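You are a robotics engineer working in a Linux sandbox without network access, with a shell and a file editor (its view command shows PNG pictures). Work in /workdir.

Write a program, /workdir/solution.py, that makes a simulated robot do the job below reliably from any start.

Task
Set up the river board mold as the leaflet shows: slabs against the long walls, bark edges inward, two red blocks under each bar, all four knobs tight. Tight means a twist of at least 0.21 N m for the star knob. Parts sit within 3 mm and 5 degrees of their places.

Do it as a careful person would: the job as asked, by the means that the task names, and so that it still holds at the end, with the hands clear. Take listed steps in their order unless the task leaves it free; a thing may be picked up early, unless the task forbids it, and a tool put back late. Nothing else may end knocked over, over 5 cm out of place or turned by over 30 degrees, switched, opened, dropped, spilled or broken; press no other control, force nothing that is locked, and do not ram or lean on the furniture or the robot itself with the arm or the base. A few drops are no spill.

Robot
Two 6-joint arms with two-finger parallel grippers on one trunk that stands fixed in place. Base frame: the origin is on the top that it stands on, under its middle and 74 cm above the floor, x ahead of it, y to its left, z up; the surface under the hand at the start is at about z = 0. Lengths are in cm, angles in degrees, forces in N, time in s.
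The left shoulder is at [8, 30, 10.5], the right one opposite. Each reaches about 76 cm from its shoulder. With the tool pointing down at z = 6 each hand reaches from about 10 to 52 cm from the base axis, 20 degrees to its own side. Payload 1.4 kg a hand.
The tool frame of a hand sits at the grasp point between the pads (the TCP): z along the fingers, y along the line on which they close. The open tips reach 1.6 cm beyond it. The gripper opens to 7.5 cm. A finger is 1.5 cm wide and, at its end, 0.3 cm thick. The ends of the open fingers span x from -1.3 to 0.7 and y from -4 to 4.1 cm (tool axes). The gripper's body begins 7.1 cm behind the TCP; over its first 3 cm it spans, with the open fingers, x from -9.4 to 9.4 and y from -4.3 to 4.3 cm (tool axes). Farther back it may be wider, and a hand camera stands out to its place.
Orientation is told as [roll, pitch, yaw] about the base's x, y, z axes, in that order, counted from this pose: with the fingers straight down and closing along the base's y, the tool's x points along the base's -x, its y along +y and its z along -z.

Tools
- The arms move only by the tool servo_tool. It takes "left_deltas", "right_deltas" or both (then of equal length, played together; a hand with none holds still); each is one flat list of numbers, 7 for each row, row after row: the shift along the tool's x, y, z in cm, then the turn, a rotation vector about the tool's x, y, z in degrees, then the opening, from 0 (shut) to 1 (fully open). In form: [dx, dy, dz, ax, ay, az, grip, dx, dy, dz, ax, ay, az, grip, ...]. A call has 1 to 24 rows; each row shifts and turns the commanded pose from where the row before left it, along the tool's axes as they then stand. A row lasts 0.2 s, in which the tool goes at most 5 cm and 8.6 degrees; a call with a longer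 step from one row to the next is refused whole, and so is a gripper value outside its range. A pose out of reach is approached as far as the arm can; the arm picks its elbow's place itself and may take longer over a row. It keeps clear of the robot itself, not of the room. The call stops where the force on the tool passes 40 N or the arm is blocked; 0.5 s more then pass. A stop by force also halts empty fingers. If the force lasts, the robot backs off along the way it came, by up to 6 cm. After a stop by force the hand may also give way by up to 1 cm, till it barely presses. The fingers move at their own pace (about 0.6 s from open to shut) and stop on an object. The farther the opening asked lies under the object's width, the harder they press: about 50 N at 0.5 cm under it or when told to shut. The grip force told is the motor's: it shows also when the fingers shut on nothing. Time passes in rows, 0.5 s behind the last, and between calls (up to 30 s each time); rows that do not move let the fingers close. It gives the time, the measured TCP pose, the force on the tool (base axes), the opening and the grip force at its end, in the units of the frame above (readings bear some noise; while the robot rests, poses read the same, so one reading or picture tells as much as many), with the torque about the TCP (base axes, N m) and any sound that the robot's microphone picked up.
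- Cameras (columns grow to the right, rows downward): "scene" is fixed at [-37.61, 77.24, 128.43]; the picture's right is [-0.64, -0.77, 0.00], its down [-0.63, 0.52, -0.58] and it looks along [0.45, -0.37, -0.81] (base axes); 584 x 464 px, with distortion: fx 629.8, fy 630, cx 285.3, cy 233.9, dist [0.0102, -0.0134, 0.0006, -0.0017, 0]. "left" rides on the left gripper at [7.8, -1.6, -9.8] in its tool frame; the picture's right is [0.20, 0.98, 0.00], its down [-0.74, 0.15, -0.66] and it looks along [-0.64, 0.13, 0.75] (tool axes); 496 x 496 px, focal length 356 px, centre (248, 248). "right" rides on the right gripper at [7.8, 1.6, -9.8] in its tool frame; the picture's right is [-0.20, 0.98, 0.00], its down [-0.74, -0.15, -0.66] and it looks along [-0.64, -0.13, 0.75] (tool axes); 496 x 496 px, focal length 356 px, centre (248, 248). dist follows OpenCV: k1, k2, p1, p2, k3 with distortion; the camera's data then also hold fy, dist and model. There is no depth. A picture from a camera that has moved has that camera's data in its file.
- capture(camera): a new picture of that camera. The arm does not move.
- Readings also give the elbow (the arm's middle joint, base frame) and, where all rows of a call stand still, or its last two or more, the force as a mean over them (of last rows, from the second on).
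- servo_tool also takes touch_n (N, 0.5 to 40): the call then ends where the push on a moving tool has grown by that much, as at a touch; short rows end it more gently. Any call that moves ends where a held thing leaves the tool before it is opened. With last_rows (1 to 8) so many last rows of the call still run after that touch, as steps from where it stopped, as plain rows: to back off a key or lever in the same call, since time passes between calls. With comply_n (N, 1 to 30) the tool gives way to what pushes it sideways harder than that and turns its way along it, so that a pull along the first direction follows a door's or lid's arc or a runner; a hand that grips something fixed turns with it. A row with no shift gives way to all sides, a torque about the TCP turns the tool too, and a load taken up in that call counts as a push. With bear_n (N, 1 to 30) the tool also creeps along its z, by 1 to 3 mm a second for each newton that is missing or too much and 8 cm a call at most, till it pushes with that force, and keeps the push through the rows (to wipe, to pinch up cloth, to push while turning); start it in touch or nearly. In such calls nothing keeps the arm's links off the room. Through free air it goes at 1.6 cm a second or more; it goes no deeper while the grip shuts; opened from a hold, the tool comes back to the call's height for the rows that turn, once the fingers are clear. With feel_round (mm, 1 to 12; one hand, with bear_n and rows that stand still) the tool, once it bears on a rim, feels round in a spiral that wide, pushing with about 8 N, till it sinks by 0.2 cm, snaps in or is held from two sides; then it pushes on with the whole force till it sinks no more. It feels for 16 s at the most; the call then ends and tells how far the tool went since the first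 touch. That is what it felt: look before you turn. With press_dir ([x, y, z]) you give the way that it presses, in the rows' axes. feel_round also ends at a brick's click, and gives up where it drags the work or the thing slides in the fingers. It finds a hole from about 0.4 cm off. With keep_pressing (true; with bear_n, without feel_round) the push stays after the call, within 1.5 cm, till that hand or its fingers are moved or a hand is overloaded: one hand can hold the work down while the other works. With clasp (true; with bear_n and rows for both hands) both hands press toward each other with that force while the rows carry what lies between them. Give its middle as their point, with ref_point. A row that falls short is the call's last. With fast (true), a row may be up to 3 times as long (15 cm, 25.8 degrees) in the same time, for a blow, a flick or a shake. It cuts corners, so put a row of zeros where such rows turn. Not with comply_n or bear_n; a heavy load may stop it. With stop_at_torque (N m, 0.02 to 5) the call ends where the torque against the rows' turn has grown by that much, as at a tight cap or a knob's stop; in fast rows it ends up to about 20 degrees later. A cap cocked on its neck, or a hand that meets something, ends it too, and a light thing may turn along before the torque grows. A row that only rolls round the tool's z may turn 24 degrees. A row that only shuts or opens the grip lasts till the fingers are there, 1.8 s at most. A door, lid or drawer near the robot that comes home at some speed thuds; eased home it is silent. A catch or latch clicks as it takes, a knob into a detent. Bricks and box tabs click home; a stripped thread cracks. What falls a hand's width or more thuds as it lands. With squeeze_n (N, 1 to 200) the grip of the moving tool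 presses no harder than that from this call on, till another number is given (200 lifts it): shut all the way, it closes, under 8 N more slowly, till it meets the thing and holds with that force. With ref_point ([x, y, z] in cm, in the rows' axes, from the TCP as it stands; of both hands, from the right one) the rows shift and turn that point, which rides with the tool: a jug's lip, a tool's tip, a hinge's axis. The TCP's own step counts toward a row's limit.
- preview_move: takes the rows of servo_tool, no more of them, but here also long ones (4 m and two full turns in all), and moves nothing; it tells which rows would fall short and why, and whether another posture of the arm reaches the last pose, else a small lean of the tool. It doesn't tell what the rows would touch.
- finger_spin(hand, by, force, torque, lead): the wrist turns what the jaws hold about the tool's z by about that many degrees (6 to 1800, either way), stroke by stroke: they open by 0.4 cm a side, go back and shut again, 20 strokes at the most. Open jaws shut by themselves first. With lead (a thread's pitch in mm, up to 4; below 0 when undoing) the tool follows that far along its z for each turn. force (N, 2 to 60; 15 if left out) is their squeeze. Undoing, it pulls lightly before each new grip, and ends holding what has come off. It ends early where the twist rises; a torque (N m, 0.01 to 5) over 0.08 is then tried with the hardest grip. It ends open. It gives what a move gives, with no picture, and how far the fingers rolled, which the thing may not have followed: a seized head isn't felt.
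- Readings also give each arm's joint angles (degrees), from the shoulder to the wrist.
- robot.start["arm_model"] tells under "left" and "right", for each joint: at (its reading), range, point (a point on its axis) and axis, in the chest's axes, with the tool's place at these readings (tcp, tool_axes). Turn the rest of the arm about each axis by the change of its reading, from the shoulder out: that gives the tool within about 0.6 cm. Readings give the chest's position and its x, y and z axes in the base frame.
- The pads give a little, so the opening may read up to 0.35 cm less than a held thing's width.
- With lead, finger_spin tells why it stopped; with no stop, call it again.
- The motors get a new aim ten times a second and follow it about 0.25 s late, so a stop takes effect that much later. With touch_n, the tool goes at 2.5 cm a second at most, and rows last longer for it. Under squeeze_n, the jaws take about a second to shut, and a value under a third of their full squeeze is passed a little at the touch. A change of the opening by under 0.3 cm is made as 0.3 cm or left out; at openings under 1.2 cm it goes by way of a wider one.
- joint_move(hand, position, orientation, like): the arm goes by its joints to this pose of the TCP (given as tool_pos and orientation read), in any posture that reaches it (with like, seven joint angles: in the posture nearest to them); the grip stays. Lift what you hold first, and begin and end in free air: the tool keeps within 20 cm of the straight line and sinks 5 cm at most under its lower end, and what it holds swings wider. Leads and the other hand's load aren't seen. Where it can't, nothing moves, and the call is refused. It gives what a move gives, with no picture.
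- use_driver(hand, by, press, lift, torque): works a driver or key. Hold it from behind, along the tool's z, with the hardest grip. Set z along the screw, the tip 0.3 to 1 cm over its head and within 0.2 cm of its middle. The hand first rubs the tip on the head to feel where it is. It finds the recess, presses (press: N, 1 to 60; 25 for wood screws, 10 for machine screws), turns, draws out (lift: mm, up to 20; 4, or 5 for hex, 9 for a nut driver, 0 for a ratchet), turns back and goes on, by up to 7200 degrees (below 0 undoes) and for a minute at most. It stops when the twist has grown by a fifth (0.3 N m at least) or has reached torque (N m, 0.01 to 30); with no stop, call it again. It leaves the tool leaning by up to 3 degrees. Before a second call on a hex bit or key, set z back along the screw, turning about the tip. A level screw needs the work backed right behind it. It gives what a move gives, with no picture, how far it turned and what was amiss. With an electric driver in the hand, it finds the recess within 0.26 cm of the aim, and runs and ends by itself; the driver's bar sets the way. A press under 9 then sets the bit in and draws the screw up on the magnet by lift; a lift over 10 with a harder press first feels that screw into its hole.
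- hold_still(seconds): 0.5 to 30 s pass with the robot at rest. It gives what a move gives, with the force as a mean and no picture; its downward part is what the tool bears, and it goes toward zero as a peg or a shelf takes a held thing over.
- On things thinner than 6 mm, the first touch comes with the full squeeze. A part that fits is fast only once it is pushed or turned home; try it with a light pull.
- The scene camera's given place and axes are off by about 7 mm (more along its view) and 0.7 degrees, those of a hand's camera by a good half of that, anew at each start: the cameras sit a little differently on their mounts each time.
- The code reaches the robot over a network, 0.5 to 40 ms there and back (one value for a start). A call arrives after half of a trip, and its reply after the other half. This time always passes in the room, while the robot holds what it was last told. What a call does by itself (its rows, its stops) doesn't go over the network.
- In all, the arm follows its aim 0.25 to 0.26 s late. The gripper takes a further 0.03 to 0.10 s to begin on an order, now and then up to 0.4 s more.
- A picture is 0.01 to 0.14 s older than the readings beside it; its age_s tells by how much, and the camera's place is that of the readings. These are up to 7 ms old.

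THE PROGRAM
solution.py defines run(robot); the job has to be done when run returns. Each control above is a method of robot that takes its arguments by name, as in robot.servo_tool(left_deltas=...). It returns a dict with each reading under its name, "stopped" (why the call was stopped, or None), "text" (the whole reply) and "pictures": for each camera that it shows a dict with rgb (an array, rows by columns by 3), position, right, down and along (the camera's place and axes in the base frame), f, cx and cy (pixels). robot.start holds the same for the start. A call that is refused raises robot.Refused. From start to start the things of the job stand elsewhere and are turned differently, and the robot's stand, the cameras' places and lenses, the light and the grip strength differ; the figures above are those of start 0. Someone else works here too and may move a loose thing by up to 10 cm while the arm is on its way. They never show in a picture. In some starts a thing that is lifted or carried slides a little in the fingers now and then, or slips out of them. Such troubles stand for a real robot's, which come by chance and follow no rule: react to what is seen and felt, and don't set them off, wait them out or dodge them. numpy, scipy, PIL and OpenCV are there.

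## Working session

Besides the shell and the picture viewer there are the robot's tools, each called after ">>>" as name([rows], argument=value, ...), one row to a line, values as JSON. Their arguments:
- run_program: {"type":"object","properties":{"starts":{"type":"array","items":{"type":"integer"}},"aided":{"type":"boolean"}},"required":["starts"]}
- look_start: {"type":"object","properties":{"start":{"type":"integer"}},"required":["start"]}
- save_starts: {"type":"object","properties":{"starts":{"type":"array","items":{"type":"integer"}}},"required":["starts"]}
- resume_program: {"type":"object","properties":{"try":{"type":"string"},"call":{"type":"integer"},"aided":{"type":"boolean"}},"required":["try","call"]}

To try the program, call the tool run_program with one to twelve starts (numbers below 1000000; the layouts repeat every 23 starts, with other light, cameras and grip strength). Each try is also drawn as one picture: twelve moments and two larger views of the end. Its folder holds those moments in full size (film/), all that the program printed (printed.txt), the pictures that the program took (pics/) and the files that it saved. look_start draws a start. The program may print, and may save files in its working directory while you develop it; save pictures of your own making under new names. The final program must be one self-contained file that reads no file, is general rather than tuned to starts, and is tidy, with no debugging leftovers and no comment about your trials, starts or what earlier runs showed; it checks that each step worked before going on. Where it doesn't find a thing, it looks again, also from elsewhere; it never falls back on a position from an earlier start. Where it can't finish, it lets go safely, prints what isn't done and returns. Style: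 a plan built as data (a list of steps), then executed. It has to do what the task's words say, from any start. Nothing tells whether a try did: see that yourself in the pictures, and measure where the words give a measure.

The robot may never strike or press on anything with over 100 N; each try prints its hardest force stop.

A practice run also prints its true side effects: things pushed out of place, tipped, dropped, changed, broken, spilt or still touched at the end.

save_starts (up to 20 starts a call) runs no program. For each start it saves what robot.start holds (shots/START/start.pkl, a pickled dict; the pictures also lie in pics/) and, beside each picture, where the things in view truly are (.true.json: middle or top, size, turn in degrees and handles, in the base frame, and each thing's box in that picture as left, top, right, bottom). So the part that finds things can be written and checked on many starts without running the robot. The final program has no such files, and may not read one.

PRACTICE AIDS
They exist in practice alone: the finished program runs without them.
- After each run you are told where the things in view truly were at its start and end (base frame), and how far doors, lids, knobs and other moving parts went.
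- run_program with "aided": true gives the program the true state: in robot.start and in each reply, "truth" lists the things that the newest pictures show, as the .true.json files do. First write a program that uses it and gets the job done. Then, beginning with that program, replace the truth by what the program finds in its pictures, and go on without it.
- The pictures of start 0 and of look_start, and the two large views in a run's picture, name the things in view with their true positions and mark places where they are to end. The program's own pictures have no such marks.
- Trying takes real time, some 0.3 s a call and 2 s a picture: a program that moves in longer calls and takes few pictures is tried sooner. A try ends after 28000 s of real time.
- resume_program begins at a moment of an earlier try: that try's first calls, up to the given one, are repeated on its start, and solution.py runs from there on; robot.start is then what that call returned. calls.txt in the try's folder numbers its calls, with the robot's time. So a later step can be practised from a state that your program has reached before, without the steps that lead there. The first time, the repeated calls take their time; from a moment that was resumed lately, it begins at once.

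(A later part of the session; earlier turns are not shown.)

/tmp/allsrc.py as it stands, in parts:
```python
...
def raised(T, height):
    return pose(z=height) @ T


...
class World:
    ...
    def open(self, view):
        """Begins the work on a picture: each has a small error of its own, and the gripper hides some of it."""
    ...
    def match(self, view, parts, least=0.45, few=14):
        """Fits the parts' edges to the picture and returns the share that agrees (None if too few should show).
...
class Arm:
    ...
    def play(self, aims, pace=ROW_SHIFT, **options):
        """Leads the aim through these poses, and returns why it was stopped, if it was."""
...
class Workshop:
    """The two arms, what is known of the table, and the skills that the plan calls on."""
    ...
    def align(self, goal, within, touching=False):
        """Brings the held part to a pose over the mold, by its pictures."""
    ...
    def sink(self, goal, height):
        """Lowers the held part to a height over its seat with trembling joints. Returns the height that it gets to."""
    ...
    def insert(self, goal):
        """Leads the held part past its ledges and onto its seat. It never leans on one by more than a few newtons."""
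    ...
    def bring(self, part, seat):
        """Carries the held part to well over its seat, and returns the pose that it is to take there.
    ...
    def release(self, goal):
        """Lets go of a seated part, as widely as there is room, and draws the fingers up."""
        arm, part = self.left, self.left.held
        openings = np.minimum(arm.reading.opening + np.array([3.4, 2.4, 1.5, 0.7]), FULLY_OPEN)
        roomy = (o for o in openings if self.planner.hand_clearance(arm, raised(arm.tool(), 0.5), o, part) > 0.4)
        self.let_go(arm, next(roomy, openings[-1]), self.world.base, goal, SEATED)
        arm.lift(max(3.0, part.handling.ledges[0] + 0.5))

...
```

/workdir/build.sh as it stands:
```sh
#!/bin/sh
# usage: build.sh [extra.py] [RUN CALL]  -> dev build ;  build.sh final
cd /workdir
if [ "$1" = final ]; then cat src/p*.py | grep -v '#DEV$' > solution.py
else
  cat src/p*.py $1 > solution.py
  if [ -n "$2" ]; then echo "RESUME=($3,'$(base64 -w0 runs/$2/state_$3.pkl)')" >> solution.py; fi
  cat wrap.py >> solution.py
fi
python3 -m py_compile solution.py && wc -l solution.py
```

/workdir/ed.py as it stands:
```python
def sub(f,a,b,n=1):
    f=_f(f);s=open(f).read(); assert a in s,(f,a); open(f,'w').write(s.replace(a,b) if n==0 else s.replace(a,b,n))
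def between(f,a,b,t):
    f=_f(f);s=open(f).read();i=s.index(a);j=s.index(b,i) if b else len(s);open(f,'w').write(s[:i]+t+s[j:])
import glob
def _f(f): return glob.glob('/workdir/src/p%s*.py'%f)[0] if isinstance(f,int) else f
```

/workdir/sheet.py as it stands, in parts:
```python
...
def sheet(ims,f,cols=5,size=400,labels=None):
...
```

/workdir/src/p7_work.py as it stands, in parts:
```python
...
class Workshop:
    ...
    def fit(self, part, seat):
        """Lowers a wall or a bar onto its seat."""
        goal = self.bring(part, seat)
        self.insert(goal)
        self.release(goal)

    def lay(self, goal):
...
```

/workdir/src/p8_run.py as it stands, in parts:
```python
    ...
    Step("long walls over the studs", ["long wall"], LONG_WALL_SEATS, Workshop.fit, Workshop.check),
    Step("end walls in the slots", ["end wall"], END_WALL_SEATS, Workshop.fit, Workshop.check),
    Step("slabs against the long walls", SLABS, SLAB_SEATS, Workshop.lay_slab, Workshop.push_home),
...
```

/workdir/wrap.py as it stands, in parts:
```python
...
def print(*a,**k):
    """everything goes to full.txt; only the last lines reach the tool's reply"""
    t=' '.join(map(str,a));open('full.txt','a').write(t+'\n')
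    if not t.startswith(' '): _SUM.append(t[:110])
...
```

```bash
cd /workdir; sed -n '/def offset/,/def insert/p' src/p7*.py; python3 - <<'E'
import re,glob,numpy as np
np.set_printoptions(precision=2,suppress=True,linewidth=200)
num=lambda s:np.array(s.replace(',',' ').split(),float)
D=[]
for f in sorted(glob.glob('runs/04[2-7]_*/full.txt')):
    sw=0;held=None;sink=None
    for l in open(f):
        if 'checkpoint' in l: sw=0
        if l.startswith('  sweep'): sw+=1
        m=re.match(r"  sink \S+ \[(.*?)\]",l)
        if m: sink=num(m[1])
        m=re.match(r"   held \[(.*?)\]",l)
        if m: held=num(m[1])
        m=re.match(r" INSPECT (end wall) \[(.*?)\] \[.*?\] \('true', array\(\[(.*?)\]",l)
        if m and sink is not None:
            e,t=num(m[2]),num(m[3]);D.append(np.r_[sw,sink[:2],e[:2],t[:2],held[0]]);print(f[5:17],sw,sink,e[:2],t[:2],held[[0,2,4,5]]) if np.linalg.norm(t[:2])>1.7 else 0
D=np.array(D);print(len(D),D.mean(0),D.std(0));print(np.corrcoef(D.T)[5:7])
E
```

```text
    def offset(self, part, goal):
        """How far a part is off a pose in the mold: the shift of its middle, and the worst miss of its two ends."""
        world = self.world
        T = inverse(world.place(world.base) @ goal) @ world.place(part, self.left.reading)
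        ends = np.array([[-1, 0, 0], [1, 0, 0]]) * min(part.shape.high[0], STUD_Y) * (not part.shape.round)
        return T[:3, 3], np.abs(carry(T, ends) - ends).max(axis=0)

    def look_down(self):
        view = self.left.picture()
        self.sight_held(self.left, view)
        self.sight_mold(view)

    def align(self, goal, within, touching=False):
        """Brings the held part to a pose over the mold, by its pictures."""
        arm = self.left
        for _ in range(3):
            arm.settle(self.tool_for(goal), touching=touching)
            self.look_down()
            shift, miss = self.offset(arm.held, goal)
            print('  align',10*shift,10*miss)  #DEV
            if miss[:2].max() < within:
                return

    def sink(self, goal, height):
        """Lowers the held part to a height over its seat with trembling joints. Returns the height that it gets to."""
        arm = self.left
        start, end = arm.aim, arm.reckon(self.tool_for(raised(goal, height)))[0]
        count = max(5, int(apart(start, end)[0] / 0.4))
        aims = [blend(start, end, (i + 1) / count) for i in range(count)] + [end] * 3
        rows = np.arange(len(aims))
        arm.go(arm.shaken(aims, 0.6 * (-1) ** rows * np.minimum(1, rows[::-1] / 4)))
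        shift, miss = self.offset(arm.held, goal)
        print('  sink %.2f'%height,10*shift,10*miss,arm.reading.force)  #DEV
        return shift[2]

    def sweep(self, goal, height, angle, aside=0.0):
        """Drags the held part crosswise over what it has caught on, with a light push, so that it can drop past."""
        arm = self.left
        strokes = np.array([(0, 0), (0, 1), (0, -1), (0, 0), (1, 0), (-1, 0), (0, 0)]) * SWEEP + [aside, 0]
        spots = [goal @ pose(*pose(yaw=angle)[:2, :2] @ stroke, height - 0.65) for stroke in strokes]
        arm.go([arm.reckon(self.tool_for(spot))[0] for spot in spots], pace=0.28)
        print('  sweep',10*self.offset(arm.held, goal)[0])  #DEV

    def insert(self, goal):
045_start103 2 [-1.69  0.48  1.45] [-1.8  0.7] [-2.01 -0.  ] [ 0.97 -2.23 -0.36 -0.45]
045_start103 0 [-0.65  0.52  1.18] [-0.65 -0.3 ] [-2.01 -0.  ] [   1.09   -2.1    -0.   -179.99]
045_start114 2 [-2.17 -1.31  2.17] [-1.61 -1.25] [-2.05 -1.  ] [ 0.94 -2.31  1.28 -0.03]
045_start92/ 0 [ 1.34 -1.34  1.3 ] [-0.78 -0.89] [ 1.25 -1.41] [ 0.61 -2.89 21.21 -0.29]
045_start93/ 0 [0.07 0.98 3.39] [-0.65  0.3 ] [2.11 1.14] [ 0.83 -2.55 12.48 -0.07]
045_start93/ 0 [ 1.89 -1.11  1.7 ] [-0.48 -0.64] [ 2.95 -0.49] [ 0.27 -3.85 18.82 -0.34]
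045_start95/ 1 [-1.43 -1.59  2.57] [-2.1  -1.83] [-1.14 -1.34] [ 0.89 -2.1  -0.12 -0.08]
045_start96/ 0 [-0.09  0.16  1.15] [ 0.73 -0.62] [ 2.02 -0.58] [ 1.03 -2.19 -0.3  -0.13]
045_start98/ 2 [-1.78 -1.65  1.1 ] [-1.62 -0.3 ] [-2.99 -1.03] [ 0.78 -2.31  1.24  0.22]
045_start99/ 0 [-0.57 -0.72  4.34] [-1.48 -0.05] [-2.18 -0.5 ] [ 1.13 -2.31  0.96  0.1 ]
045_start99/ 1 [-2.47 -0.6   0.36] [-1.94  0.61] [-1.68 -0.54] [  1.52  -2.17 -15.31  -0.15]
047_start104 2 [-1.63  0.58  3.86] [-5.59  0.27] [-3.02  0.96] [ 1.23 -2.78 -4.05 -0.35]
047_start105 2 [0.08 0.84 2.53] [-0.22 -0.32] [ 2.26 -0.04] [ 0.5  -2.66 20.61 -0.51]
047_start107 1 [0.68 0.84 2.65] [2.15 0.02] [1.87 1.09] [ 0.68 -2.36 11.17 -0.15]
047_start108 0 [1.2  0.28 0.87] [ 0.58 -0.04] [1.09 1.46] [ 0.98 -2.25 -0.21 -0.07]
047_start109 0 [ 0.59 -2.23  3.23] [ 1.04 -0.59] [ 1.53 -1.25] [ 0.66 -2.79 10.83 -0.46]
047_start109 0 [-0.62 -1.95  2.21] [ 0.42 -1.45] [ 2.11 -0.93] [ 0.44 -2.87 22.15 -0.44]
047_start111 0 [ 1.79 -0.69  4.06] [-1.13 -0.65] [ 2.12 -0.72] [ 0.16 -2.71 21.03 -0.48]
047_start112 0 [ 2.12 -1.13  2.64] [ 0.87 -0.57] [ 1.98 -0.14] [ 0.66 -2.92  9.76 -0.03]
52 [ 0.87  0.05 -0.29 -0.77 -0.13  0.12 -0.    0.9 ] [1.18 1.15 0.99 1.63 0.6  1.42 0.86 0.29]
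[[-0.25  0.67  0.04  0.4  -0.2   1.    0.06 -0.45]
 [ 0.21  0.17  0.79 -0.17  0.74  0.06  1.    0.13]]
```

```bash
cd /workdir; grep -n capture runs/051_start203/calls.txt | awk '{print $1}' | cut -d: -f1 | sed -n '36,80p' | paste -sd' '; ls runs/051_start203/pics | grep png | sort -n | sed -n '36,83p' | paste -sd' '; ls runs/051_start203/pics | grep png | sort -n | head -5; cat sheet.py; cat runs/051_start203/pics/150_left.json
```

```text
114 121 123 127 135 137 147 150 157 160 171 180 182 190 194 198 204 206 211 216 218 220 224 229 242 244 250 253 258 264 270 277 282 301 369 376 379 382 384 387 392 396 402 404 408
120_left.png 123_left.png 133_left.png 136_left.png 143_left.png 146_left.png 150_left.png 159_left.png 161_left.png 172_left.png 176_left.png 183_left.png 186_left.png 198_left.png 208_left.png 211_left.png 219_left.png 224_right.png 228_left.png 235_left.png 237_left.png 242_left.png 247_left.png 250_left.png 252_left.png 256_left.png 261_left.png 275_left.png 277_left.png 283_left.png 287_left.png 292_left.png 298_left.png 304_left.png 311_left.png 317_left.png 337_left.png 405_left.png 412_left.png 416_left.png 419_left.png 421_left.png 424_left.png 429_left.png 433_left.png 440_left.png 442_left.png 446_left.png
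000_left.png
000_right.png
000_scene.png
005_left.png
007_left.png
from PIL import Image, ImageDraw
import numpy as np
def sheet(ims,f,cols=5,size=400,labels=None):
    rows=(len(ims)+cols-1)//cols
    h=int(size*ims[0].shape[0]/ims[0].shape[1])
    W=Image.new('RGB',(size*cols,h*rows))
    for i,im in enumerate(ims):
        I=Image.fromarray(np.ascontiguousarray(im)).resize((size,h),Image.LANCZOS)
        ImageDraw.Draw(I).text((3,3),str(labels[i] if labels else i),fill=(255,255,0))
        W.paste(I,(size*(i%cols),h*(i//cols)))
    W.save(f)
{"position": [27.18, 40.97, 18.23], "right": [-0.0016, 0.9994, 0.0336], "down": [0.7971, -0.0191, 0.6037], "along": [0.6039, 0.0278, -0.7966], "f": 356.5, "cx": 248.0, "cy": 248.0, "age_s": 0.024}
```

```bash
cd /workdir; python3 - <<'E'
from sheet import sheet
from PIL import Image
import numpy as np,glob
fs=sorted(glob.glob('runs/051_start203/pics/*_*.png'));fs=[f for f in fs if 200<int(f.split('/')[-1].split('_')[0])<290]
sheet([np.array(Image.open(f).convert('RGB')) for f in fs],'view/a.png',cols=5,size=320,labels=[f.split('/')[-1] for f in fs])
E
```

```text
(no output)
```

View /workdir/view/a.png

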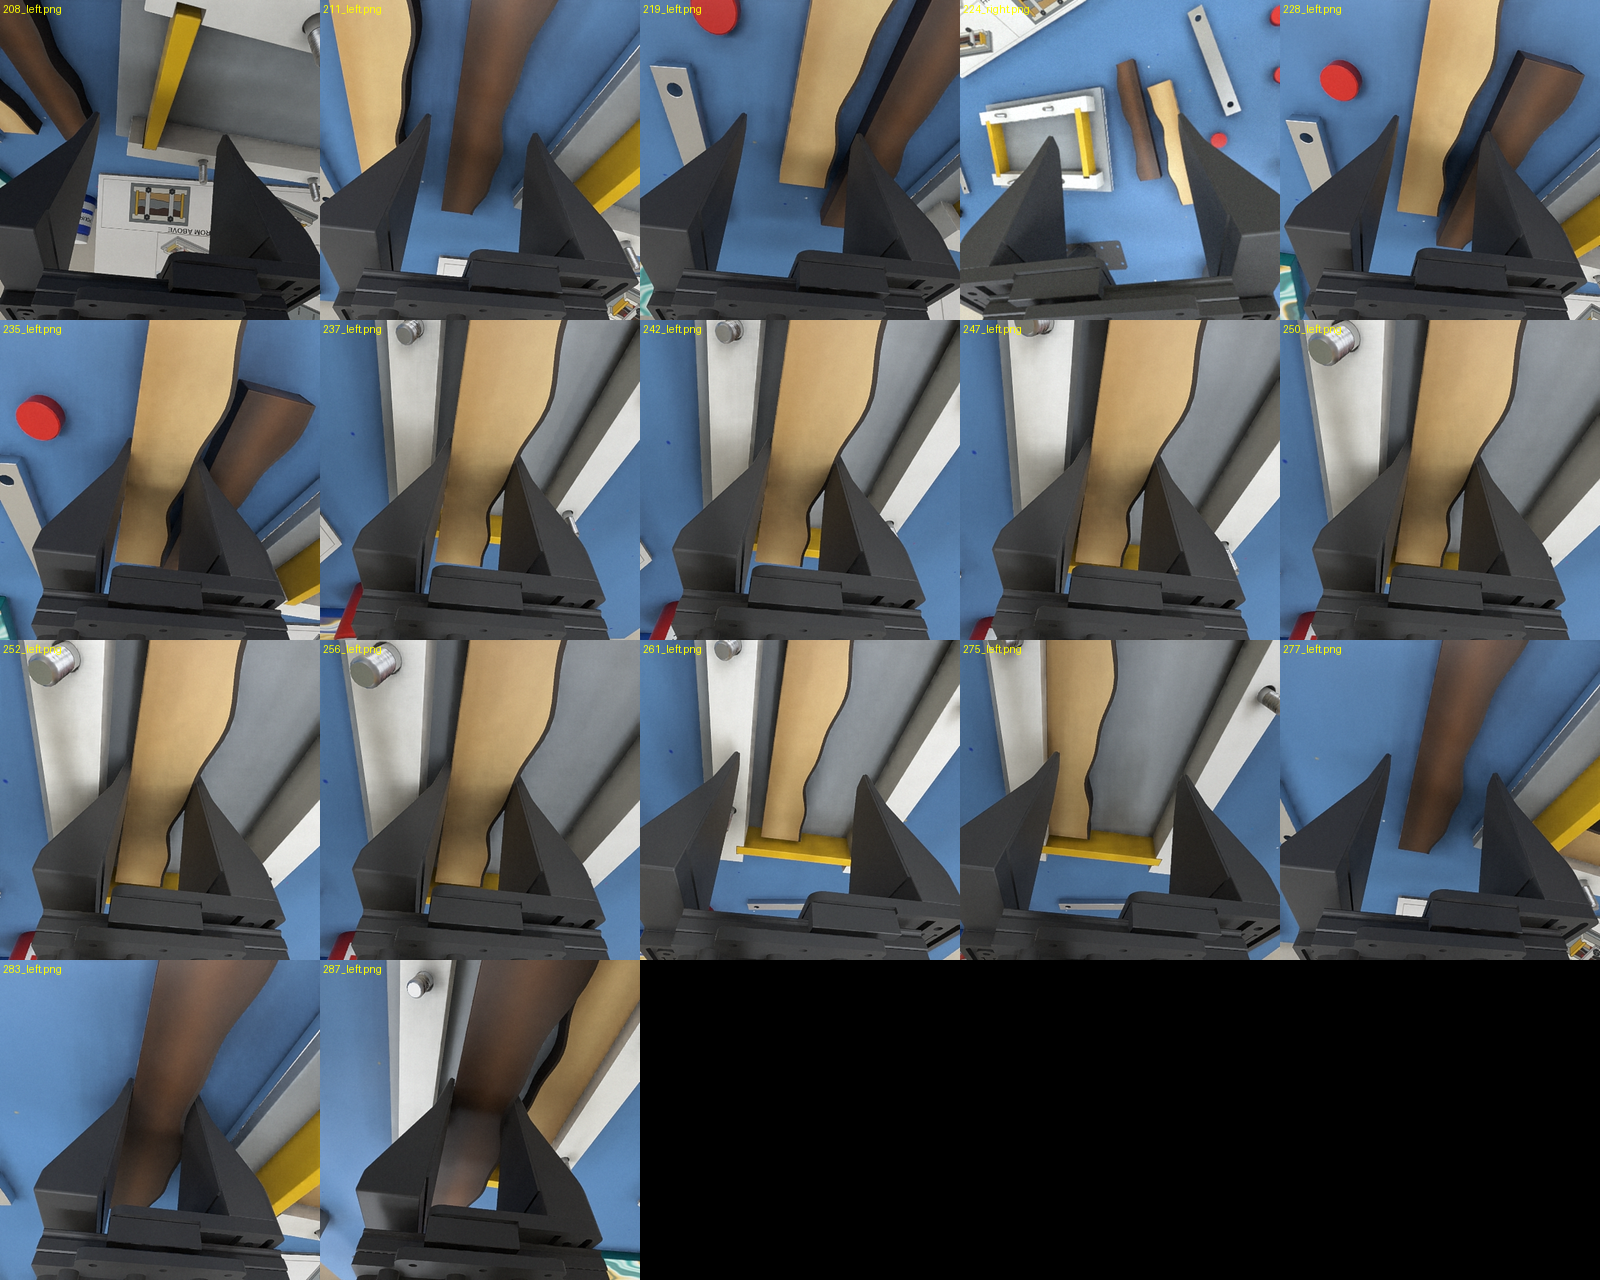

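```bash
cd /workdir; python3 - <<'E'
from ed import *
sub(7,'''        """Lowers a wall or a bar onto its seat."""
        goal = self.bring(part, seat)
        self.insert(goal)
        self.release(goal)
''','''        """Lowers a long wall or a bar over its studs."""
        goal = self.bring(part, seat)
        self.insert(goal)
        self.release(goal)

    def slot(self, part, seat):
        """Lowers an end wall into its slots, and centres it within their play."""
        goal = self.bring(part, seat)
        self.insert(goal)
        self.align(raised(goal, 0.1), within=0.1, touching=True)
        self.release(goal)
''')
sub(8,'END_WALL_SEATS, Workshop.fit,','END_WALL_SEATS, Workshop.slot,')
E
echo '
del PLAN[2:]
' > x15.py; ./build.sh x15.py
```

```text
1949 solution.py
```

>>> run_program(starts=[93,98,99,104,109,111,207,112], aided=true)

```text
start 93: the program ran to its end; ended at 273 s after 201 calls; force stops 0; side effects: none; picture: runs/052_start93/film.png
truly, at the start (base frame, cm): mold base middle [31.7, 29.6, 3.8], turned -86.0 degrees; long white wall middle [31.4, 50.7, 1.5], turned -1.0 degrees; yellow end wall middle [32.6, 72.9, 1.5], turned -81.0 degrees; clamp bar middle [35.3, 61.8, 0.5], turned -86.0 degrees; long white wall middle [37.7, 56.3, 1.5], turned 5.0 degrees; yellow end wall middle [39.5, 66.8, 1.5], turned -82.0 degrees; clamp bar middle [37.7, -3.7, 0.5], turned -88.0 degrees; dark walnut slab middle [31.9, 9.4, 0.9], turned -180.0 degrees; pale maple slab middle [35.0, 2.6, 0.9], turned 180.0 degrees; red block middle [20.9, -6.3, 0.6], turned 102.0 degrees; red block middle [28.5, -14.6, 0.6], turned -113.0 degrees; red block middle [49.5, 3.7, 0.6], turned 85.0 degrees; red block middle [43.2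, -15.1, 0.6], turned -48.0 degrees; star knob middle [23.0, 72.8, 1.0], turned -83.0 degrees; star knob middle [40.4, 80.3, 1.0], turned 66.0 degrees; star knob middle [11.8, -17.8, 1.0], turned -79.0 degrees
truly, at the end (base frame, cm): mold base middle [31.7, 29.6, 3.8], turned -86.0 degrees; long white wall middle [24.8, 29.1, 3.7], turned 94.0 degrees; yellow end wall middle [31.0, 41.1, 3.7], turned -86.0 degrees; clamp bar middle [35.3, 61.8, 0.5], turned -86.0 degrees; long white wall middle [38.8, 30.1, 3.7], turned -86.0 degrees; yellow end wall middle [32.7, 18.1, 3.7], turned -86.0 degrees; clamp bar middle [37.7, -3.7, 0.5], turned -88.0 degrees; dark walnut slab middle [31.9, 9.4, 0.9], turned -180.0 degrees; pale maple slab middle [35.0, 2.6, 0.9], turned 180.0 degrees; red block middle [20.9, -6.3, 0.6], turned 102.0 degrees; red block middle [28.5, -14.6, 0.6], turned -113.0 degrees; red block middle [49.5, 3.7, 0.6], turned 85.0 degrees; red block middle [43.2, -15.1, 0.6], turned -48.0 degrees; star knob middle [23.0, 72.8, 1.0], turned -83.0 degrees; star knob middle [40.4, 80.3, 1.0], turned 66.0 degrees; star knob middle [11.8, -17.8, 1.0], turned -79.0 degrees
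survey 17 [-0.55 -0.32 -0.03  0.14 -1.16 -0.49] | The mold is set up. | calls 202 pics 50 real 396 robot 333

start 98: the program ran to its end; ended at 342 s after 247 calls; force stops 0; side effects: none; picture: runs/052_start98/film.png
truly, at the start (base frame, cm): mold base middle [28.8, 30.8, 3.8], turned 179.0 degrees; long white wall middle [36.5, 51.0, 1.5], turned -1.0 degrees; yellow end wall middle [17.5, 64.9, 1.5], turned -67.0 degrees; clamp bar middle [36.9, 63.0, 0.5], turned 79.0 degrees; long white wall middle [35.0, 56.5, 1.5], turned 0.0 degrees; yellow end wall middle [43.5, 73.6, 1.5], turned -84.0 degrees; clamp bar middle [35.0, -5.4, 0.5], turned -90.0 degrees; dark walnut slab middle [31.5, 11.4, 0.9], turned 169.0 degrees; pale maple slab middle [38.6, 2.5, 0.9], turned 174.0 degrees; red block middle [10.4, -11.2, 0.6], turned 24.0 degrees; red block middle [33.0, -14.6, 0.6], turned -88.0 degrees; red block middle [23.6, -0.8, 0.6], turned -168.0 degrees; red block middle [52.5, -5.3, 0.6], turned -71.0 degrees; star knob middle [27.3, 80.7, 1.0], turned 170.0 degrees; star knob middle [32.4, 69.4, 1.0], turned 162.0 degrees; star knob middle [20.4, -9.2, 1.0], turned -7.0 degrees
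truly, at the end (base frame, cm): mold base middle [28.8, 30.8, 3.8], turned 179.0 degrees; long white wall middle [28.8, 37.9, 3.7], turned -1.0 degrees; yellow end wall middle [40.3, 30.8, 3.7], turned 0.0 degrees; clamp bar middle [36.9, 63.0, 0.5], turned 79.0 degrees; long white wall middle [28.7, 23.8, 3.7], turned -180.0 degrees; yellow end wall middle [17.2, 31.0, 3.7], turned -1.0 degrees; clamp bar middle [35.0, -5.4, 0.5], turned -90.0 degrees; dark walnut slab middle [31.5, 11.4, 0.9], turned 169.0 degrees; pale maple slab middle [38.6, 2.5, 0.9], turned 174.0 degrees; red block middle [10.4, -11.2, 0.6], turned 24.0 degrees; red block middle [33.0, -14.6, 0.6], turned -88.0 degrees; red block middle [23.6, -0.8, 0.6], turned -168.0 degrees; red block middle [52.5, -5.3, 0.6], turned -71.0 degrees; star knob middle [27.3, 80.7, 1.0], turned 170.0 degrees; star knob middle [32.4, 69.4, 1.0], turned 162.0 degrees; star knob middle [20.4, -9.2, 1.0], turned -7.0 degrees
survey 17 [-0.5   0.06  0.38  0.94  1.66 -0.95] | The mold is set up. | calls 248 pics 56 real 471 robot 402

start 99: the program ran to its end; ended at 319 s after 224 calls; force stops 0; side effects: none; picture: runs/052_start99/film.png
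truly, at the start (base frame, cm): mold base middle [31.4, 33.5, 3.8], turned -15.0 degrees; long white wall middle [32.8, 51.6, 1.5], turned 3.0 degrees; yellow end wall middle [28.3, 69.9, 1.5], turned -91.0 degrees; clamp bar middle [33.1, 62.6, 0.5], turned -89.0 degrees; long white wall middle [33.2, 56.8, 1.5], turned 0.0 degrees; yellow end wall middle [42.9, 73.7, 1.5], turned -111.0 degrees; clamp bar middle [35.0, -4.6, 0.5], turned -92.0 degrees; dark walnut slab middle [38.2, 12.3, 0.9], turned 158.0 degrees; pale maple slab middle [43.5, 1.5, 0.9], turned -5.0 degrees; red block middle [28.2, 1.6, 0.6], turned 49.0 degrees; red block middle [30.3, -15.4, 0.6], turned -51.0 degrees; red block middle [36.9, -10.0, 0.6], turned -77.0 degrees; red block middle [37.9, -15.7, 0.6], turned -33.0 degrees; star knob middle [28.0, 74.7, 1.0], turned -27.0 degrees; star knob middle [18.6, 74.5, 1.0], turned -156.0 degrees; star knob middle [11.1, -11.1, 1.0], turned -162.0 degrees
truly, at the end (base frame, cm): mold base middle [31.4, 33.5, 3.8], turned -15.0 degrees; long white wall middle [33.3, 40.2, 3.7], turned -15.0 degrees; yellow end wall middle [20.4, 36.5, 3.7], turned -15.0 degrees; clamp bar middle [33.1, 62.6, 0.5], turned -89.0 degrees; long white wall middle [29.7, 26.7, 3.7], turned 164.0 degrees; yellow end wall middle [42.6, 30.6, 3.7], turned 165.0 degrees; clamp bar middle [35.0, -4.6, 0.5], turned -92.0 degrees; dark walnut slab middle [38.2, 12.3, 0.9], turned 158.0 degrees; pale maple slab middle [43.5, 1.5, 0.9], turned -5.0 degrees; red block middle [28.2, 1.6, 0.6], turned 49.0 degrees; red block middle [30.3, -15.4, 0.6], turned -51.0 degrees; red block middle [36.9, -10.0, 0.6], turned -77.0 degrees; red block middle [37.9, -15.7, 0.6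], turned -33.0 degrees; star knob middle [28.0, 74.7, 1.0], turned -27.0 degrees; star knob middle [18.6, 74.5, 1.0], turned -156.0 degrees; star knob middle [11.1, -11.1, 1.0], turned -162.0 degrees
survey 17 [ 1.25 -0.23 -0.25 -1.8   2.2   2.41] | The mold is set up. | calls 225 pics 55 real 459 robot 395

start 104: the program ran to its end; ended at 779 s after 485 calls; force stops 0; side effects: none; picture: runs/052_start104/film.png
truly, at the start (base frame, cm): mold base middle [32.0, 23.3, 3.8], turned -1.0 degrees; long white wall middle [28.3, 41.2, 1.5], turned -3.0 degrees; yellow end wall middle [13.1, 56.6, 1.5], turned -46.0 degrees; clamp bar middle [31.1, 57.5, 0.5], turned -102.0 degrees; long white wall middle [25.3, 46.6, 1.5], turned 0.0 degrees; yellow end wall middle [41.2, 70.6, 1.5], turned 178.0 degrees; clamp bar middle [37.4, -7.7, 0.5], turned -87.0 degrees; dark walnut slab middle [42.5, 7.1, 0.9], turned 171.0 degrees; pale maple slab middle [35.0, -2.4, 0.9], turned 180.0 degrees; red block middle [12.1, -14.7, 0.6], turned -106.0 degrees; red block middle [24.3, -16.9, 0.6], turned -99.0 degrees; red block middle [45.7, -14.5, 0.6], turned -74.0 degrees; red block middle [50.5, -5.4, 0.6], turned 95.0 degrees; star knob middle [23.0, 65.0, 1.0], turned -67.0 degrees; star knob middle [34.1, 72.0, 1.0], turned -11.0 degrees; star knob middle [20.7, -23.5, 1.0], turned -39.0 degrees
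truly, at the end (base frame, cm): mold base middle [32.0, 23.3, 3.8], turned -1.0 degrees; long white wall middle [32.1, 30.3, 3.7], turned -1.0 degrees; yellow end wall middle [20.5, 23.5, 3.7], turned 179.0 degrees; clamp bar middle [31.1, 57.5, 0.5], turned -102.0 degrees; long white wall middle [31.9, 16.3, 3.7], turned 180.0 degrees; yellow end wall middle [43.5, 23.2, 3.7], turned -1.0 degrees; clamp bar middle [37.4, -7.7, 0.5], turned -87.0 degrees; dark walnut slab middle [42.5, 7.1, 0.9], turned 171.0 degrees; pale maple slab middle [35.0, -2.4, 0.9], turned 180.0 degrees; red block middle [12.1, -14.7, 0.6], turned -106.0 degrees; red block middle [24.3, -16.9, 0.6], turned -99.0 degrees; red block middle [45.7, -14.5, 0.6], turned -74.0 degrees; red block middle [50.5, -5.4, 0.6], turned 95.0 degrees; star knob middle [23.0, 65.0, 1.0], turned -67.0 degrees; star knob middle [34.1, 72.0, 1.0], turned -11.0 degrees; star knob middle [20.7, -23.5, 1.0], turned -39.0 degrees
survey 16 [-0.09 -0.44  0.36  1.66  0.44  3.96] | Trouble with the end wall: the end wall does not show in the fingers | The mold is set up. | calls 486 pics 100 real 997 robot 899

start 109: the program ran to its end; ended at 329 s after 250 calls; force stops 0; side effects: none; picture: runs/052_start109/film.png
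truly, at the start (base frame, cm): mold base middle [32.3, 27.4, 3.8], turned 166.0 degrees; long white wall middle [23.4, 48.8, 1.5], turned -1.0 degrees; yellow end wall middle [35.8, 72.6, 1.5], turned -85.0 degrees; clamp bar middle [35.7, 62.4, 0.5], turned -83.0 degrees; long white wall middle [31.4, 55.2, 1.5], turned -4.0 degrees; yellow end wall middle [41.9, 66.7, 1.5], turned -90.0 degrees; clamp bar middle [36.6, -2.9, 0.5], turned -91.0 degrees; dark walnut slab middle [35.9, 10.0, 0.9], turned 178.0 degrees; pale maple slab middle [29.9, 3.4, 0.9], turned -178.0 degrees; red block middle [10.3, -5.2, 0.6], turned -107.0 degrees; red block middle [17.9, -3.9, 0.6], turned -121.0 degrees; red block middle [48.7, -2.9, 0.6], turned 98.0 degrees; red block middle [58.4, -5.8, 0.6], turned 164.0 degrees; star knob middle [5.0, 65.6, 1.0], turned 110.0 degrees; star knob middle [42.3, 77.6, 1.0], turned 101.0 degrees; star knob middle [28.4, -16.8, 1.0], turned -125.0 degrees
truly, at the end (base frame, cm): mold base middle [32.3, 27.4, 3.8], turned 166.0 degrees; long white wall middle [34.0, 34.2, 3.7], turned -13.0 degrees; yellow end wall middle [43.5, 24.8, 3.7], turned -13.0 degrees; clamp bar middle [35.7, 62.4, 0.5], turned -83.0 degrees; long white wall middle [30.7, 20.5, 3.7], turned 166.0 degrees; yellow end wall middle [21.2, 30.0, 3.7], turned -13.0 degrees; clamp bar middle [36.6, -2.9, 0.5], turned -91.0 degrees; dark walnut slab middle [35.9, 10.0, 0.9], turned 178.0 degrees; pale maple slab middle [29.9, 3.4, 0.9], turned -178.0 degrees; red block middle [10.3, -5.2, 0.6], turned -107.0 degrees; red block middle [17.9, -3.9, 0.6], turned -121.0 degrees; red block middle [48.7, -2.9, 0.6], turned 98.0 degrees; red block middle [58.4, -5.8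, 0.6], turned 164.0 degrees; star knob middle [5.0, 65.6, 1.0], turned 110.0 degrees; star knob middle [42.3, 77.6, 1.0], turned 101.0 degrees; star knob middle [28.4, -16.8, 1.0], turned -125.0 degrees
survey 17 [ 0.79 -0.06 -0.12 -2.5   0.46  3.81] | The mold is set up. | calls 251 pics 59 real 465 robot 400

start 111: the program ran to its end; ended at 342 s after 243 calls; force stops 0; side effects: none; picture: runs/052_start111/film.png
truly, at the start (base frame, cm): mold base middle [33.5, 30.4, 3.8], turned 79.0 degrees; long white wall middle [33.5, 51.1, 1.5], turned 1.0 degrees; yellow end wall middle [10.6, 64.7, 1.5], turned -53.0 degrees; clamp bar middle [35.6, 62.6, 0.5], turned -91.0 degrees; long white wall middle [34.2, 56.4, 1.5], turned -178.0 degrees; yellow end wall middle [36.2, 76.7, 1.5], turned -6.0 degrees; clamp bar middle [38.0, -5.4, 0.5], turned -83.0 degrees; dark walnut slab middle [32.4, 9.1, 0.9], turned -180.0 degrees; pale maple slab middle [31.4, 2.0, 0.9], turned 180.0 degrees; red block middle [13.0, -1.6, 0.6], turned -139.0 degrees; red block middle [25.9, -3.4, 0.6], turned -72.0 degrees; red block middle [33.0, -13.6, 0.6], turned -58.0 degrees; red block middle [40.8, -14.6, 0.6], turned 17.0 degrees; star knob middle [22.1, 69.7, 1.0], turned 172.0 degrees; star knob middle [25.6, 78.4, 1.0], turned 172.0 degrees; star knob middle [19.3, -12.6, 1.0], turned 102.0 degrees
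truly, at the end (base frame, cm): mold base middle [33.5, 30.4, 3.8], turned 79.0 degrees; long white wall middle [40.4, 29.1, 3.7], turned -101.0 degrees; yellow end wall middle [31.3, 19.1, 3.7], turned -101.0 degrees; clamp bar middle [35.6, 62.6, 0.5], turned -91.0 degrees; long white wall middle [26.6, 31.7, 3.7], turned 80.0 degrees; yellow end wall middle [35.8, 41.7, 3.7], turned -100.0 degrees; clamp bar middle [38.0, -5.4, 0.5], turned -83.0 degrees; dark walnut slab middle [32.4, 9.1, 0.9], turned -180.0 degrees; pale maple slab middle [31.4, 2.0, 0.9], turned 180.0 degrees; red block middle [13.0, -1.6, 0.6], turned -139.0 degrees; red block middle [25.9, -3.4, 0.6], turned -72.0 degrees; red block middle [33.0, -13.6, 0.6], turned -58.0 degrees; red block middle [40.8, -14.6, 0.6], turned 17.0 degrees; star knob middle [22.1, 69.7, 1.0], turned 172.0 degrees; star knob middle [25.6, 78.4, 1.0], turned 172.0 degrees; star knob middle [19.3, -12.6, 1.0], turned 102.0 degrees
survey 17 [ 0.01 -0.22 -0.1  -2.76 -2.68 -0.31] | The mold is set up. | calls 244 pics 55 real 509 robot 442

start 207: the program ran to its end; ended at 300 s after 224 calls; force stops 0; side effects: none; picture: runs/052_start207/film.png
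truly, at the start (base frame, cm): mold base middle [34.3, 31.3, 3.8], turned -9.0 degrees; long white wall middle [40.1, 49.8, 1.5], turned -1.0 degrees; yellow end wall middle [12.4, 55.2, 1.5], turned -136.0 degrees; clamp bar middle [40.6, 63.4, 0.5], turned -98.0 degrees; long white wall middle [38.4, 56.7, 1.5], turned 0.0 degrees; yellow end wall middle [41.0, 72.5, 1.5], turned -83.0 degrees; clamp bar middle [37.0, -4.3, 0.5], turned 91.0 degrees; dark walnut slab middle [42.8, 12.7, 0.9], turned -178.0 degrees; pale maple slab middle [34.6, 2.2, 0.9], turned -179.0 degrees; red block middle [11.8, 1.2, 0.6], turned -50.0 degrees; red block middle [19.7, -2.1, 0.6], turned 27.0 degrees; red block middle [37.9, -14.1, 0.6], turned -108.0 degrees; red block middle [49.2, -5.6, 0.6], turned -107.0 degrees; star knob middle [24.9, 76.4, 1.0], turned 14.0 degrees; star knob middle [25.9, 71.1, 1.0], turned 168.0 degrees; star knob middle [24.4, -15.7, 1.0], turned -61.0 degrees
truly, at the end (base frame, cm): mold base middle [34.3, 31.3, 3.8], turned -9.0 degrees; long white wall middle [35.4, 38.2, 3.7], turned -9.0 degrees; yellow end wall middle [23.0, 33.1, 3.7], turned 171.0 degrees; clamp bar middle [40.6, 63.4, 0.5], turned -98.0 degrees; long white wall middle [33.3, 24.3, 3.7], turned 171.0 degrees; yellow end wall middle [45.8, 29.5, 3.7], turned -8.0 degrees; clamp bar middle [37.0, -4.3, 0.5], turned 91.0 degrees; dark walnut slab middle [42.8, 12.7, 0.9], turned -178.0 degrees; pale maple slab middle [34.6, 2.2, 0.9], turned -179.0 degrees; red block middle [11.8, 1.2, 0.6], turned -50.0 degrees; red block middle [19.7, -2.1, 0.6], turned 27.0 degrees; red block middle [37.9, -14.1, 0.6], turned -108.0 degrees; red block middle [49.2, -5.6, 0.6],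 turned -107.0 degrees; star knob middle [24.9, 76.4, 1.0], turned 14.0 degrees; star knob middle [25.9, 71.1, 1.0], turned 168.0 degrees; star knob middle [24.4, -15.7, 1.0], turned -61.0 degrees
survey 17 [-0.35  0.2   0.14  0.23 -1.47  8.01] | The mold is set up. | calls 225 pics 54 real 417 robot 353

start 112: the program ran to its end; ended at 302 s after 214 calls; force stops 0; side effects: none; picture: runs/052_start112/film.png
truly, at the start (base frame, cm): mold base middle [37.8, 30.9, 3.8], turned -88.0 degrees; long white wall middle [36.2, 51.6, 1.5], turned -3.0 degrees; yellow end wall middle [38.2, 60.4, 1.5], turned -89.0 degrees; clamp bar middle [32.0, 64.8, 0.5], turned -92.0 degrees; long white wall middle [35.0, 56.5, 1.5], turned 0.0 degrees; yellow end wall middle [46.3, 73.2, 1.5], turned -162.0 degrees; clamp bar middle [42.5, -4.0, 0.5], turned -98.0 degrees; dark walnut slab middle [34.7, 10.9, 0.9], turned -178.0 degrees; pale maple slab middle [41.4, 3.3, 0.9], turned -179.0 degrees; red block middle [21.8, -1.8, 0.6], turned 173.0 degrees; red block middle [31.2, -9.2, 0.6], turned -104.0 degrees; red block middle [45.3, -10.7, 0.6], turned -110.0 degrees; red block middle [26.4, -0.5, 0.6], turned -52.0 degrees; star knob middle [19.6, 76.8, 1.0], turned 101.0 degrees; star knob middle [28.3, 80.1, 1.0], turned 170.0 degrees; star knob middle [15.6, -20.4, 1.0], turned -176.0 degrees
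truly, at the end (base frame, cm): mold base middle [37.8, 30.9, 3.8], turned -88.0 degrees; long white wall middle [44.8, 31.2, 3.7], turned -88.0 degrees; yellow end wall middle [37.5, 42.5, 3.7], turned -88.0 degrees; clamp bar middle [32.0, 64.8, 0.5], turned -92.0 degrees; long white wall middle [30.9, 30.6, 3.7], turned 92.0 degrees; yellow end wall middle [38.4, 19.5, 3.7], turned 92.0 degrees; clamp bar middle [42.5, -4.0, 0.5], turned -98.0 degrees; dark walnut slab middle [34.7, 10.9, 0.9], turned -178.0 degrees; pale maple slab middle [41.4, 3.3, 0.9], turned -179.0 degrees; red block middle [21.8, -1.8, 0.6], turned 173.0 degrees; red block middle [31.2, -9.2, 0.6], turned -104.0 degrees; red block middle [45.3, -10.7, 0.6], turned -110.0 degrees; red block middle [26.4, -0.5, 0.6], turned -52.0 degrees; star knob middle [19.6, 76.8, 1.0], turned 101.0 degrees; star knob middle [28.3, 80.1, 1.0], turned 170.0 degrees; star knob middle [15.6, -20.4, 1.0], turned -176.0 degrees
survey 17 [ 0.29 -0.44  0.02  0.32  1.99 -4.4 ] | The mold is set up. | calls 215 pics 53 real 429 robot 359
```

```bash
cd /workdir; for f in runs/052_*; do echo $f; grep -B14 "INSPECT end wall" $f/full.txt | grep "align\|INSPECT\|sink -0" | cut -c1-130; done; echo; head -40 runs/052_start104/full.txt | grep -v "\[pic" ; grep -v "settle\|\[pic\|follow base" runs/052_start104/full.txt | awk '/INSPECT long/{n++} n>=2' | cut -c1-120 | head -120
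```

```text
runs/052_start104
  align [ 3.61 -0.91  2.26] [3.62 0.92 3.39]
 INSPECT end wall [-5.7   0.48  6.28] [5.7  0.83 7.24] ('true', array([-0.02,  1.02,  0.15]))
  align [ 2.34  0.44 -0.52] [2.34 0.71 0.61]
  align [ 0.38 -0.03 -0.57] [0.38 0.36 0.64]
 INSPECT end wall [-0.68 -0.24  1.77] [0.69 1.08 2.51] ('true', array([ 0.01, -0.02,  0.15]))
runs/052_start109
  align [ 1.5  -1.07  1.27] [1.51 1.07 1.76]
 INSPECT end wall [-0.71 -0.28  0.66] [0.71 0.85 1.28] ('true', array([ 1.29, -0.28,  0.15]))
  sink -0.55 [-0.06 -1.83  0.59] [0.06 1.99 0.63] [1.  0.1 1.8]
  align [ 0.6  -0.49  1.06] [0.6  0.5  1.07]
 INSPECT end wall [ 0.32 -0.29  0.8 ] [0.32 0.31 0.85] ('true', array([1.87, 0.04, 0.15]))
runs/052_start111
  align [-0.61 -0.4   2.52] [0.63 0.84 3.75]
 INSPECT end wall [-0.12 -0.22  0.7 ] [0.12 0.55 0.87] ('true', array([-0.03, -0.12,  0.15]))
  align [1.08 0.79 0.63] [1.08 0.79 0.84]
 INSPECT end wall [0.87 0.25 1.51] [0.87 0.79 1.56] ('true', array([1.02, 0.31, 0.15]))
runs/052_start112
  sink -0.55 [1.1  0.37 2.56] [1.11 0.59 3.35] [2.7 0.7 4.1]
  align [-0.69 -0.29  1.82] [0.69 0.35 2.62]
 INSPECT end wall [-0.51  0.39  1.39] [0.51 0.5  1.81] ('true', array([1.05, 1.03, 0.15]))
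  align [ 1.29 -0.64  1.42] [1.29 0.65 1.82]
 INSPECT end wall [-0.63  0.24  1.04] [0.63 0.45 1.3 ] ('true', array([2.02, 0.86, 0.15]))
runs/052_start207
  align [-0.74 -1.13  0.83] [0.74 1.33 0.99]
  align [-0.54 -0.76  0.58] [0.54 0.82 0.76]
 INSPECT end wall [ 0.58 -0.15  1.13] [0.58 0.2  1.46] ('true', array([ 0.1 , -0.58,  0.15]))
  align [-0.07 -0.47  4.1 ] [0.07 0.72 4.49]
 INSPECT end wall [ 0.46 -1.15  1.24] [0.46 1.23 1.49] ('true', array([ 0.21, -1.4 ,  0.15]))
runs/052_start93
  align [-0.15 -0.74  2.5 ] [0.15 0.83 2.69]
 INSPECT end wall [ 0.7  -0.71  1.35] [0.7  0.75 1.47] ('true', array([ 1.95, -0.42,  0.15]))
  align [-0.37 -0.88  0.97] [0.37 1.05 1.07]
  align [-0.35 -0.65  1.12] [0.35 0.67 1.17]
 INSPECT end wall [0.18 0.09 0.94] [0.18 0.32 1.03] ('true', array([1.04, 0.21, 0.15]))
runs/052_start98
  align [ 0.23 -0.53  0.47] [0.24 0.76 0.79]
 INSPECT end wall [ 1.64 -0.45  1.01] [1.64 0.52 1.15] ('true', array([3.01, 0.03, 0.15]))
  align [-1.05 -0.44  0.05] [1.05 0.62 0.51]
  align [ 0.29 -0.47  0.55] [0.29 0.58 0.64]
 INSPECT end wall [ 0.3   0.55 -0.05] [0.3  0.71 0.34] ('true', array([-0.02,  1.02,  0.15]))
runs/052_start99
  align [-0.34 -0.32  1.61] [0.34 0.35 1.63]
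 INSPECT end wall [ 0.99 -0.15  0.7 ] [0.99 0.16 0.72] ('true', array([ 2.44, -0.47,  0.15]))
  align [ 0.82 -0.08  0.72] [0.82 0.33 0.94]
 INSPECT end wall [ 0.8  -0.4   0.42] [0.8  0.47 0.47] ('true', array([ 0.98, -0.69,  0.15]))

   excess 1.3
survey 16 [-0.09 -0.44  0.36  1.66  0.44  3.96]
 == checkpoint 54  t=84
   follow long wall 0.98 0.5
 pick long wall left [27.59 41.   -0.05] moved 0.11 0.1
   settle [ 1.23 -0.64  0.02] [ 0.19 -0.25 -0.02]
   settle [0.32 1.27 1.03] [ 0.18 -0.34 -0.03]
   settle [-0.08 -0.63 -0.27] [-0.07  0.1   0.07]
   excess 1.4
   follow long wall 0.99 0.075
   held [-0.04  0.01 -2.3   0.2  -0.2   0.11] 2.56
   follow long wall 0.93 0.075
   held [-0.04  0.01 -2.3   0.2  -0.2   0.11] 2.56
   follow base 0.98 0.03
 INSPECT long wall [0.28 0.71 0.13] [0.28 0.76 0.13] ('true', array([0.76, 1.02, 0.  ]))
 == checkpoint 130  t=204
   follow end wall 0.96 0.5
 pick end wall left [12.25 56.43  0.78] moved 0.09 0.2
   excess 1.6
   follow end wall 1.0 0.075
   held [ 1.27 -0.08 -2.25 -0.07 -0.31 -0.36] 1.1
   follow end wall 0.89 0.075
   held [ 1.07 -0.04 -2.34 -0.23  0.06 -0.37] 1.1
   follow end wall 0.98 0.075
   held [ 1.07 -0.04 -2.34 -0.26  0.08 -0.4 ] 1.1
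  align [1.1  1.27 1.04] [1.11 1.29 1.33]
   follow end wall 0.98 0.075
   held [ 1.07 -0.04 -2.34 -0.27  0.09 -0.41] 1.1
  align [1.26 1.59 0.68] [1.26 1.6  1.12]
   follow end wall 0.98 0.075
   held [ 1.07 -0.04 -2.34 -0.28  0.09 -0.41] 1.1
  align [1.09 1.36 0.92] [1.09 1.44 1.32]
  sink 2.10 [-0.51  1.84 25.57] [ 0.51  2.02 25.66] [-0.1  1.2 12.9]
  sink 1.66 [-1.2   1.96 22.24] [ 1.2   2.25 22.36] [-0.4  1.  10.4]
  sink -0.55 [-4.08  0.06 14.03] [ 4.09  0.65 14.94] [-3.7 -0.8 26.9]
  sink -0.55 [-4.33  0.03 13.79] [ 4.34  0.84 14.8 ] [-3.9  0.8 28.8]
   follow end wall 0.43 0.075
   follow end wall 0.51 0.3
   follow end wall 0.55 0.8999999999999999
Trouble with the end wall: the end wall does not show in the fingers
 == checkpoint 177 trouble t=258
 set down [20.36  5.06  1.5   0.01  0.01 -1.58]
   excess 2.3
 == checkpoint 188  t=272
   excess 2.6
   excess 1.7
   excess 1.9
   excess 1.5
   excess 1.4
    choose fallen end wall 0.41
   excess 1.9
   follow end wall 1.0 0.5
 pick end wall left [40.14 70.82  1.55] moved 0.23 0.0
   follow end wall 1.0 0.075
   held [ 0.46 -0.15 -2.71 -0.16 20.88 -0.51] 1.1
   follow end wall 1.0 0.075
   held [ 0.46 -0.15 -2.71 -0.16 20.88 -0.51] 1.1
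   follow end wall 0.98 0.075
   held [ 0.46 -0.15 -2.7  -0.17 20.87 -0.52] 1.1
  align [-0.55 -0.78  0.09] [0.55 1.07 0.37]
   follow end wall 0.99 0.075
   held [ 0.46 -0.15 -2.7  -0.17 20.88 -0.52] 1.1
  align [ 0.74  0.27 -0.12] [0.74 0.37 0.17]
  sink 2.10 [ 4.04  1.07 29.93] [ 4.05  1.22 31.15] [-2.5  0.3  3.4]
  sink 2.09 [ 4.22  1.36 30.1 ] [ 4.23  1.45 31.34] [-0.1  0.5  4.6]
   follow end wall 1.0 0.075
   held [ 0.46 -0.15 -2.7  -0.17 20.88 -0.53] 1.1
  align [-0.77  1.51  1.68] [0.77 1.83 1.7 ]
   follow end wall 0.98 0.075
   held [ 0.46 -0.15 -2.7  -0.17 20.88 -0.53] 1.1
  align [-0.33  0.56  0.54] [0.33 0.61 0.64]
  sweep [ 1.24  3.25 30.54]
  sink 2.10 [ 3.06  4.39 30.73] [ 3.07  4.54 31.93] [-0.8  0.3  2.9]
   follow end wall 0.98 0.075
   held [ 0.46 -0.15 -2.7  -0.17 20.88 -0.53] 1.1
  align [1.9  0.01 0.12] [1.9  0.31 0.2 ]
   follow end wall 0.95 0.075
   held [ 0.46 -0.15 -2.7  -0.18 20.88 -0.53] 1.1
  align [ 0.7  -0.45 -1.17] [0.7  0.62 1.32]
  sweep [ 1.7   0.27 29.97]
  sink 2.10 [ 3.51  2.74 29.7 ] [ 3.52  2.9  30.66] [-1.6  0.9  1.9]
   follow end wall 0.98 0.075
   held [ 0.46 -0.15 -2.7  -0.18 20.88 -0.54] 1.1
  align [0.44 0.56 0.6 ] [0.44 0.65 0.64]
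  sweep [ 4.11  2.44 30.13]
  sink 2.10 [ 3.41  3.7  30.01] [ 3.41  3.74 30.96] [-3.2 -1.3  2.6]
   follow end wall 0.96 0.075
   held [ 0.46 -0.15 -2.7  -0.19 20.88 -0.55] 1.1
  align [ 0.78 -0.75  0.84] [0.78 0.93 1.09]
  sweep [ 3.1   5.88 31.02]
  sink 2.10 [ 3.4   5.16 30.88] [ 3.41  5.39 31.68] [ 1.6 -0.1  4.4]
   follow end wall 0.9 0.075
   held [ 0.46 -0.15 -2.7  -0.19 20.89 -0.55] 1.1
  align [ 0.62 -1.3   0.37] [0.62 1.31 0.68]
   follow end wall 0.97 0.075
   held [ 0.46 -0.15 -2.7  -0.19 20.9  -0.54] 1.1
  align [ 0.64 -1.03  0.29] [0.64 1.04 0.38]
  sweep [ 5.06  4.32 32.76]
  sink 2.10 [ 5.15  4.71 32.51] [ 5.17  4.71 34.12] [-1.3 -0.7  4.2]
   follow end wall 0.98 0.075
   held [ 0.46 -0.15 -2.7  -0.19 20.91 -0.54] 1.1
  align [-1.4  -0.65 -0.47] [1.4  0.71 0.51]
   follow end wall 0.98 0.075
   held [ 0.45 -0.15 -2.7  -0.19 20.92 -0.54] 1.1
  align [-0.22  1.35  0.04] [0.22 1.73 0.28]
   follow end wall 0.97 0.075
   held [ 0.45 -0.15 -2.7  -0.19 20.92 -0.55] 1.1
  align [-0.64 -0.26 -1.48] [0.64 0.45 1.69]
  sweep [-2.5  -0.09 28.61]
  sink 2.10 [-2.33  0.45 28.19] [ 2.33  0.49 29.01] [-1.2  0.   3. ]
  sink 1.92 [-2.18  0.66 28.02] [ 2.18  0.89 28.95] [-3.2  0.7  1.7]
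   follow end wall 0.98 0.075
   held [ 0.45 -0.15 -2.7  -0.19 20.92 -0.55] 1.1
  align [-0.16 -0.34  1.3 ] [0.17 0.7  1.63]
  sweep [ 1.26 -2.25 20.98]
  sink 2.10 [-0.42 -1.18 19.97] [ 0.42  1.33 20.04] [-0.1 -0.8 -0.3]
  sink -0.55 [ 2.9  -0.92  3.44] [2.91 1.06 4.45] [0.2 1.3 3.2]
   follow end wall 0.95 0.075
   held [ 0.45 -0.15 -2.7  -0.19 20.93 -0.55] 1.1
  align [ 3.12 -0.7   2.68] [3.13 0.97 3.8 ]
   follow end wall 0.91 0.075
   held [ 0.45 -0.15 -2.7  -0.19 20.93 -0.54] 1.1
  align [ 3.31 -0.99  2.71] [3.32 1.02 3.95]
   follow end wall 0.93 0.075
   held [ 0.45 -0.15 -2.7  -0.19 20.93 -0.54] 1.1
  align [ 3.61 -0.91  2.26] [3.62 0.92 3.39]
   excess 1.7
   excess 1.3
   follow end wall 0.79 0.12
   follow end wall 0.95 0.48
 INSPECT end wall [-5.7   0.48  6.28] [5.7  0.83 7.24] ('true', array([-0.02,  1.02,  0.15]))
 == checkpoint 425  t=705
   follow end wall 0.77 0.5
 pick end wall left [20.32  4.86 -1.59] moved 0.21 0.3
```

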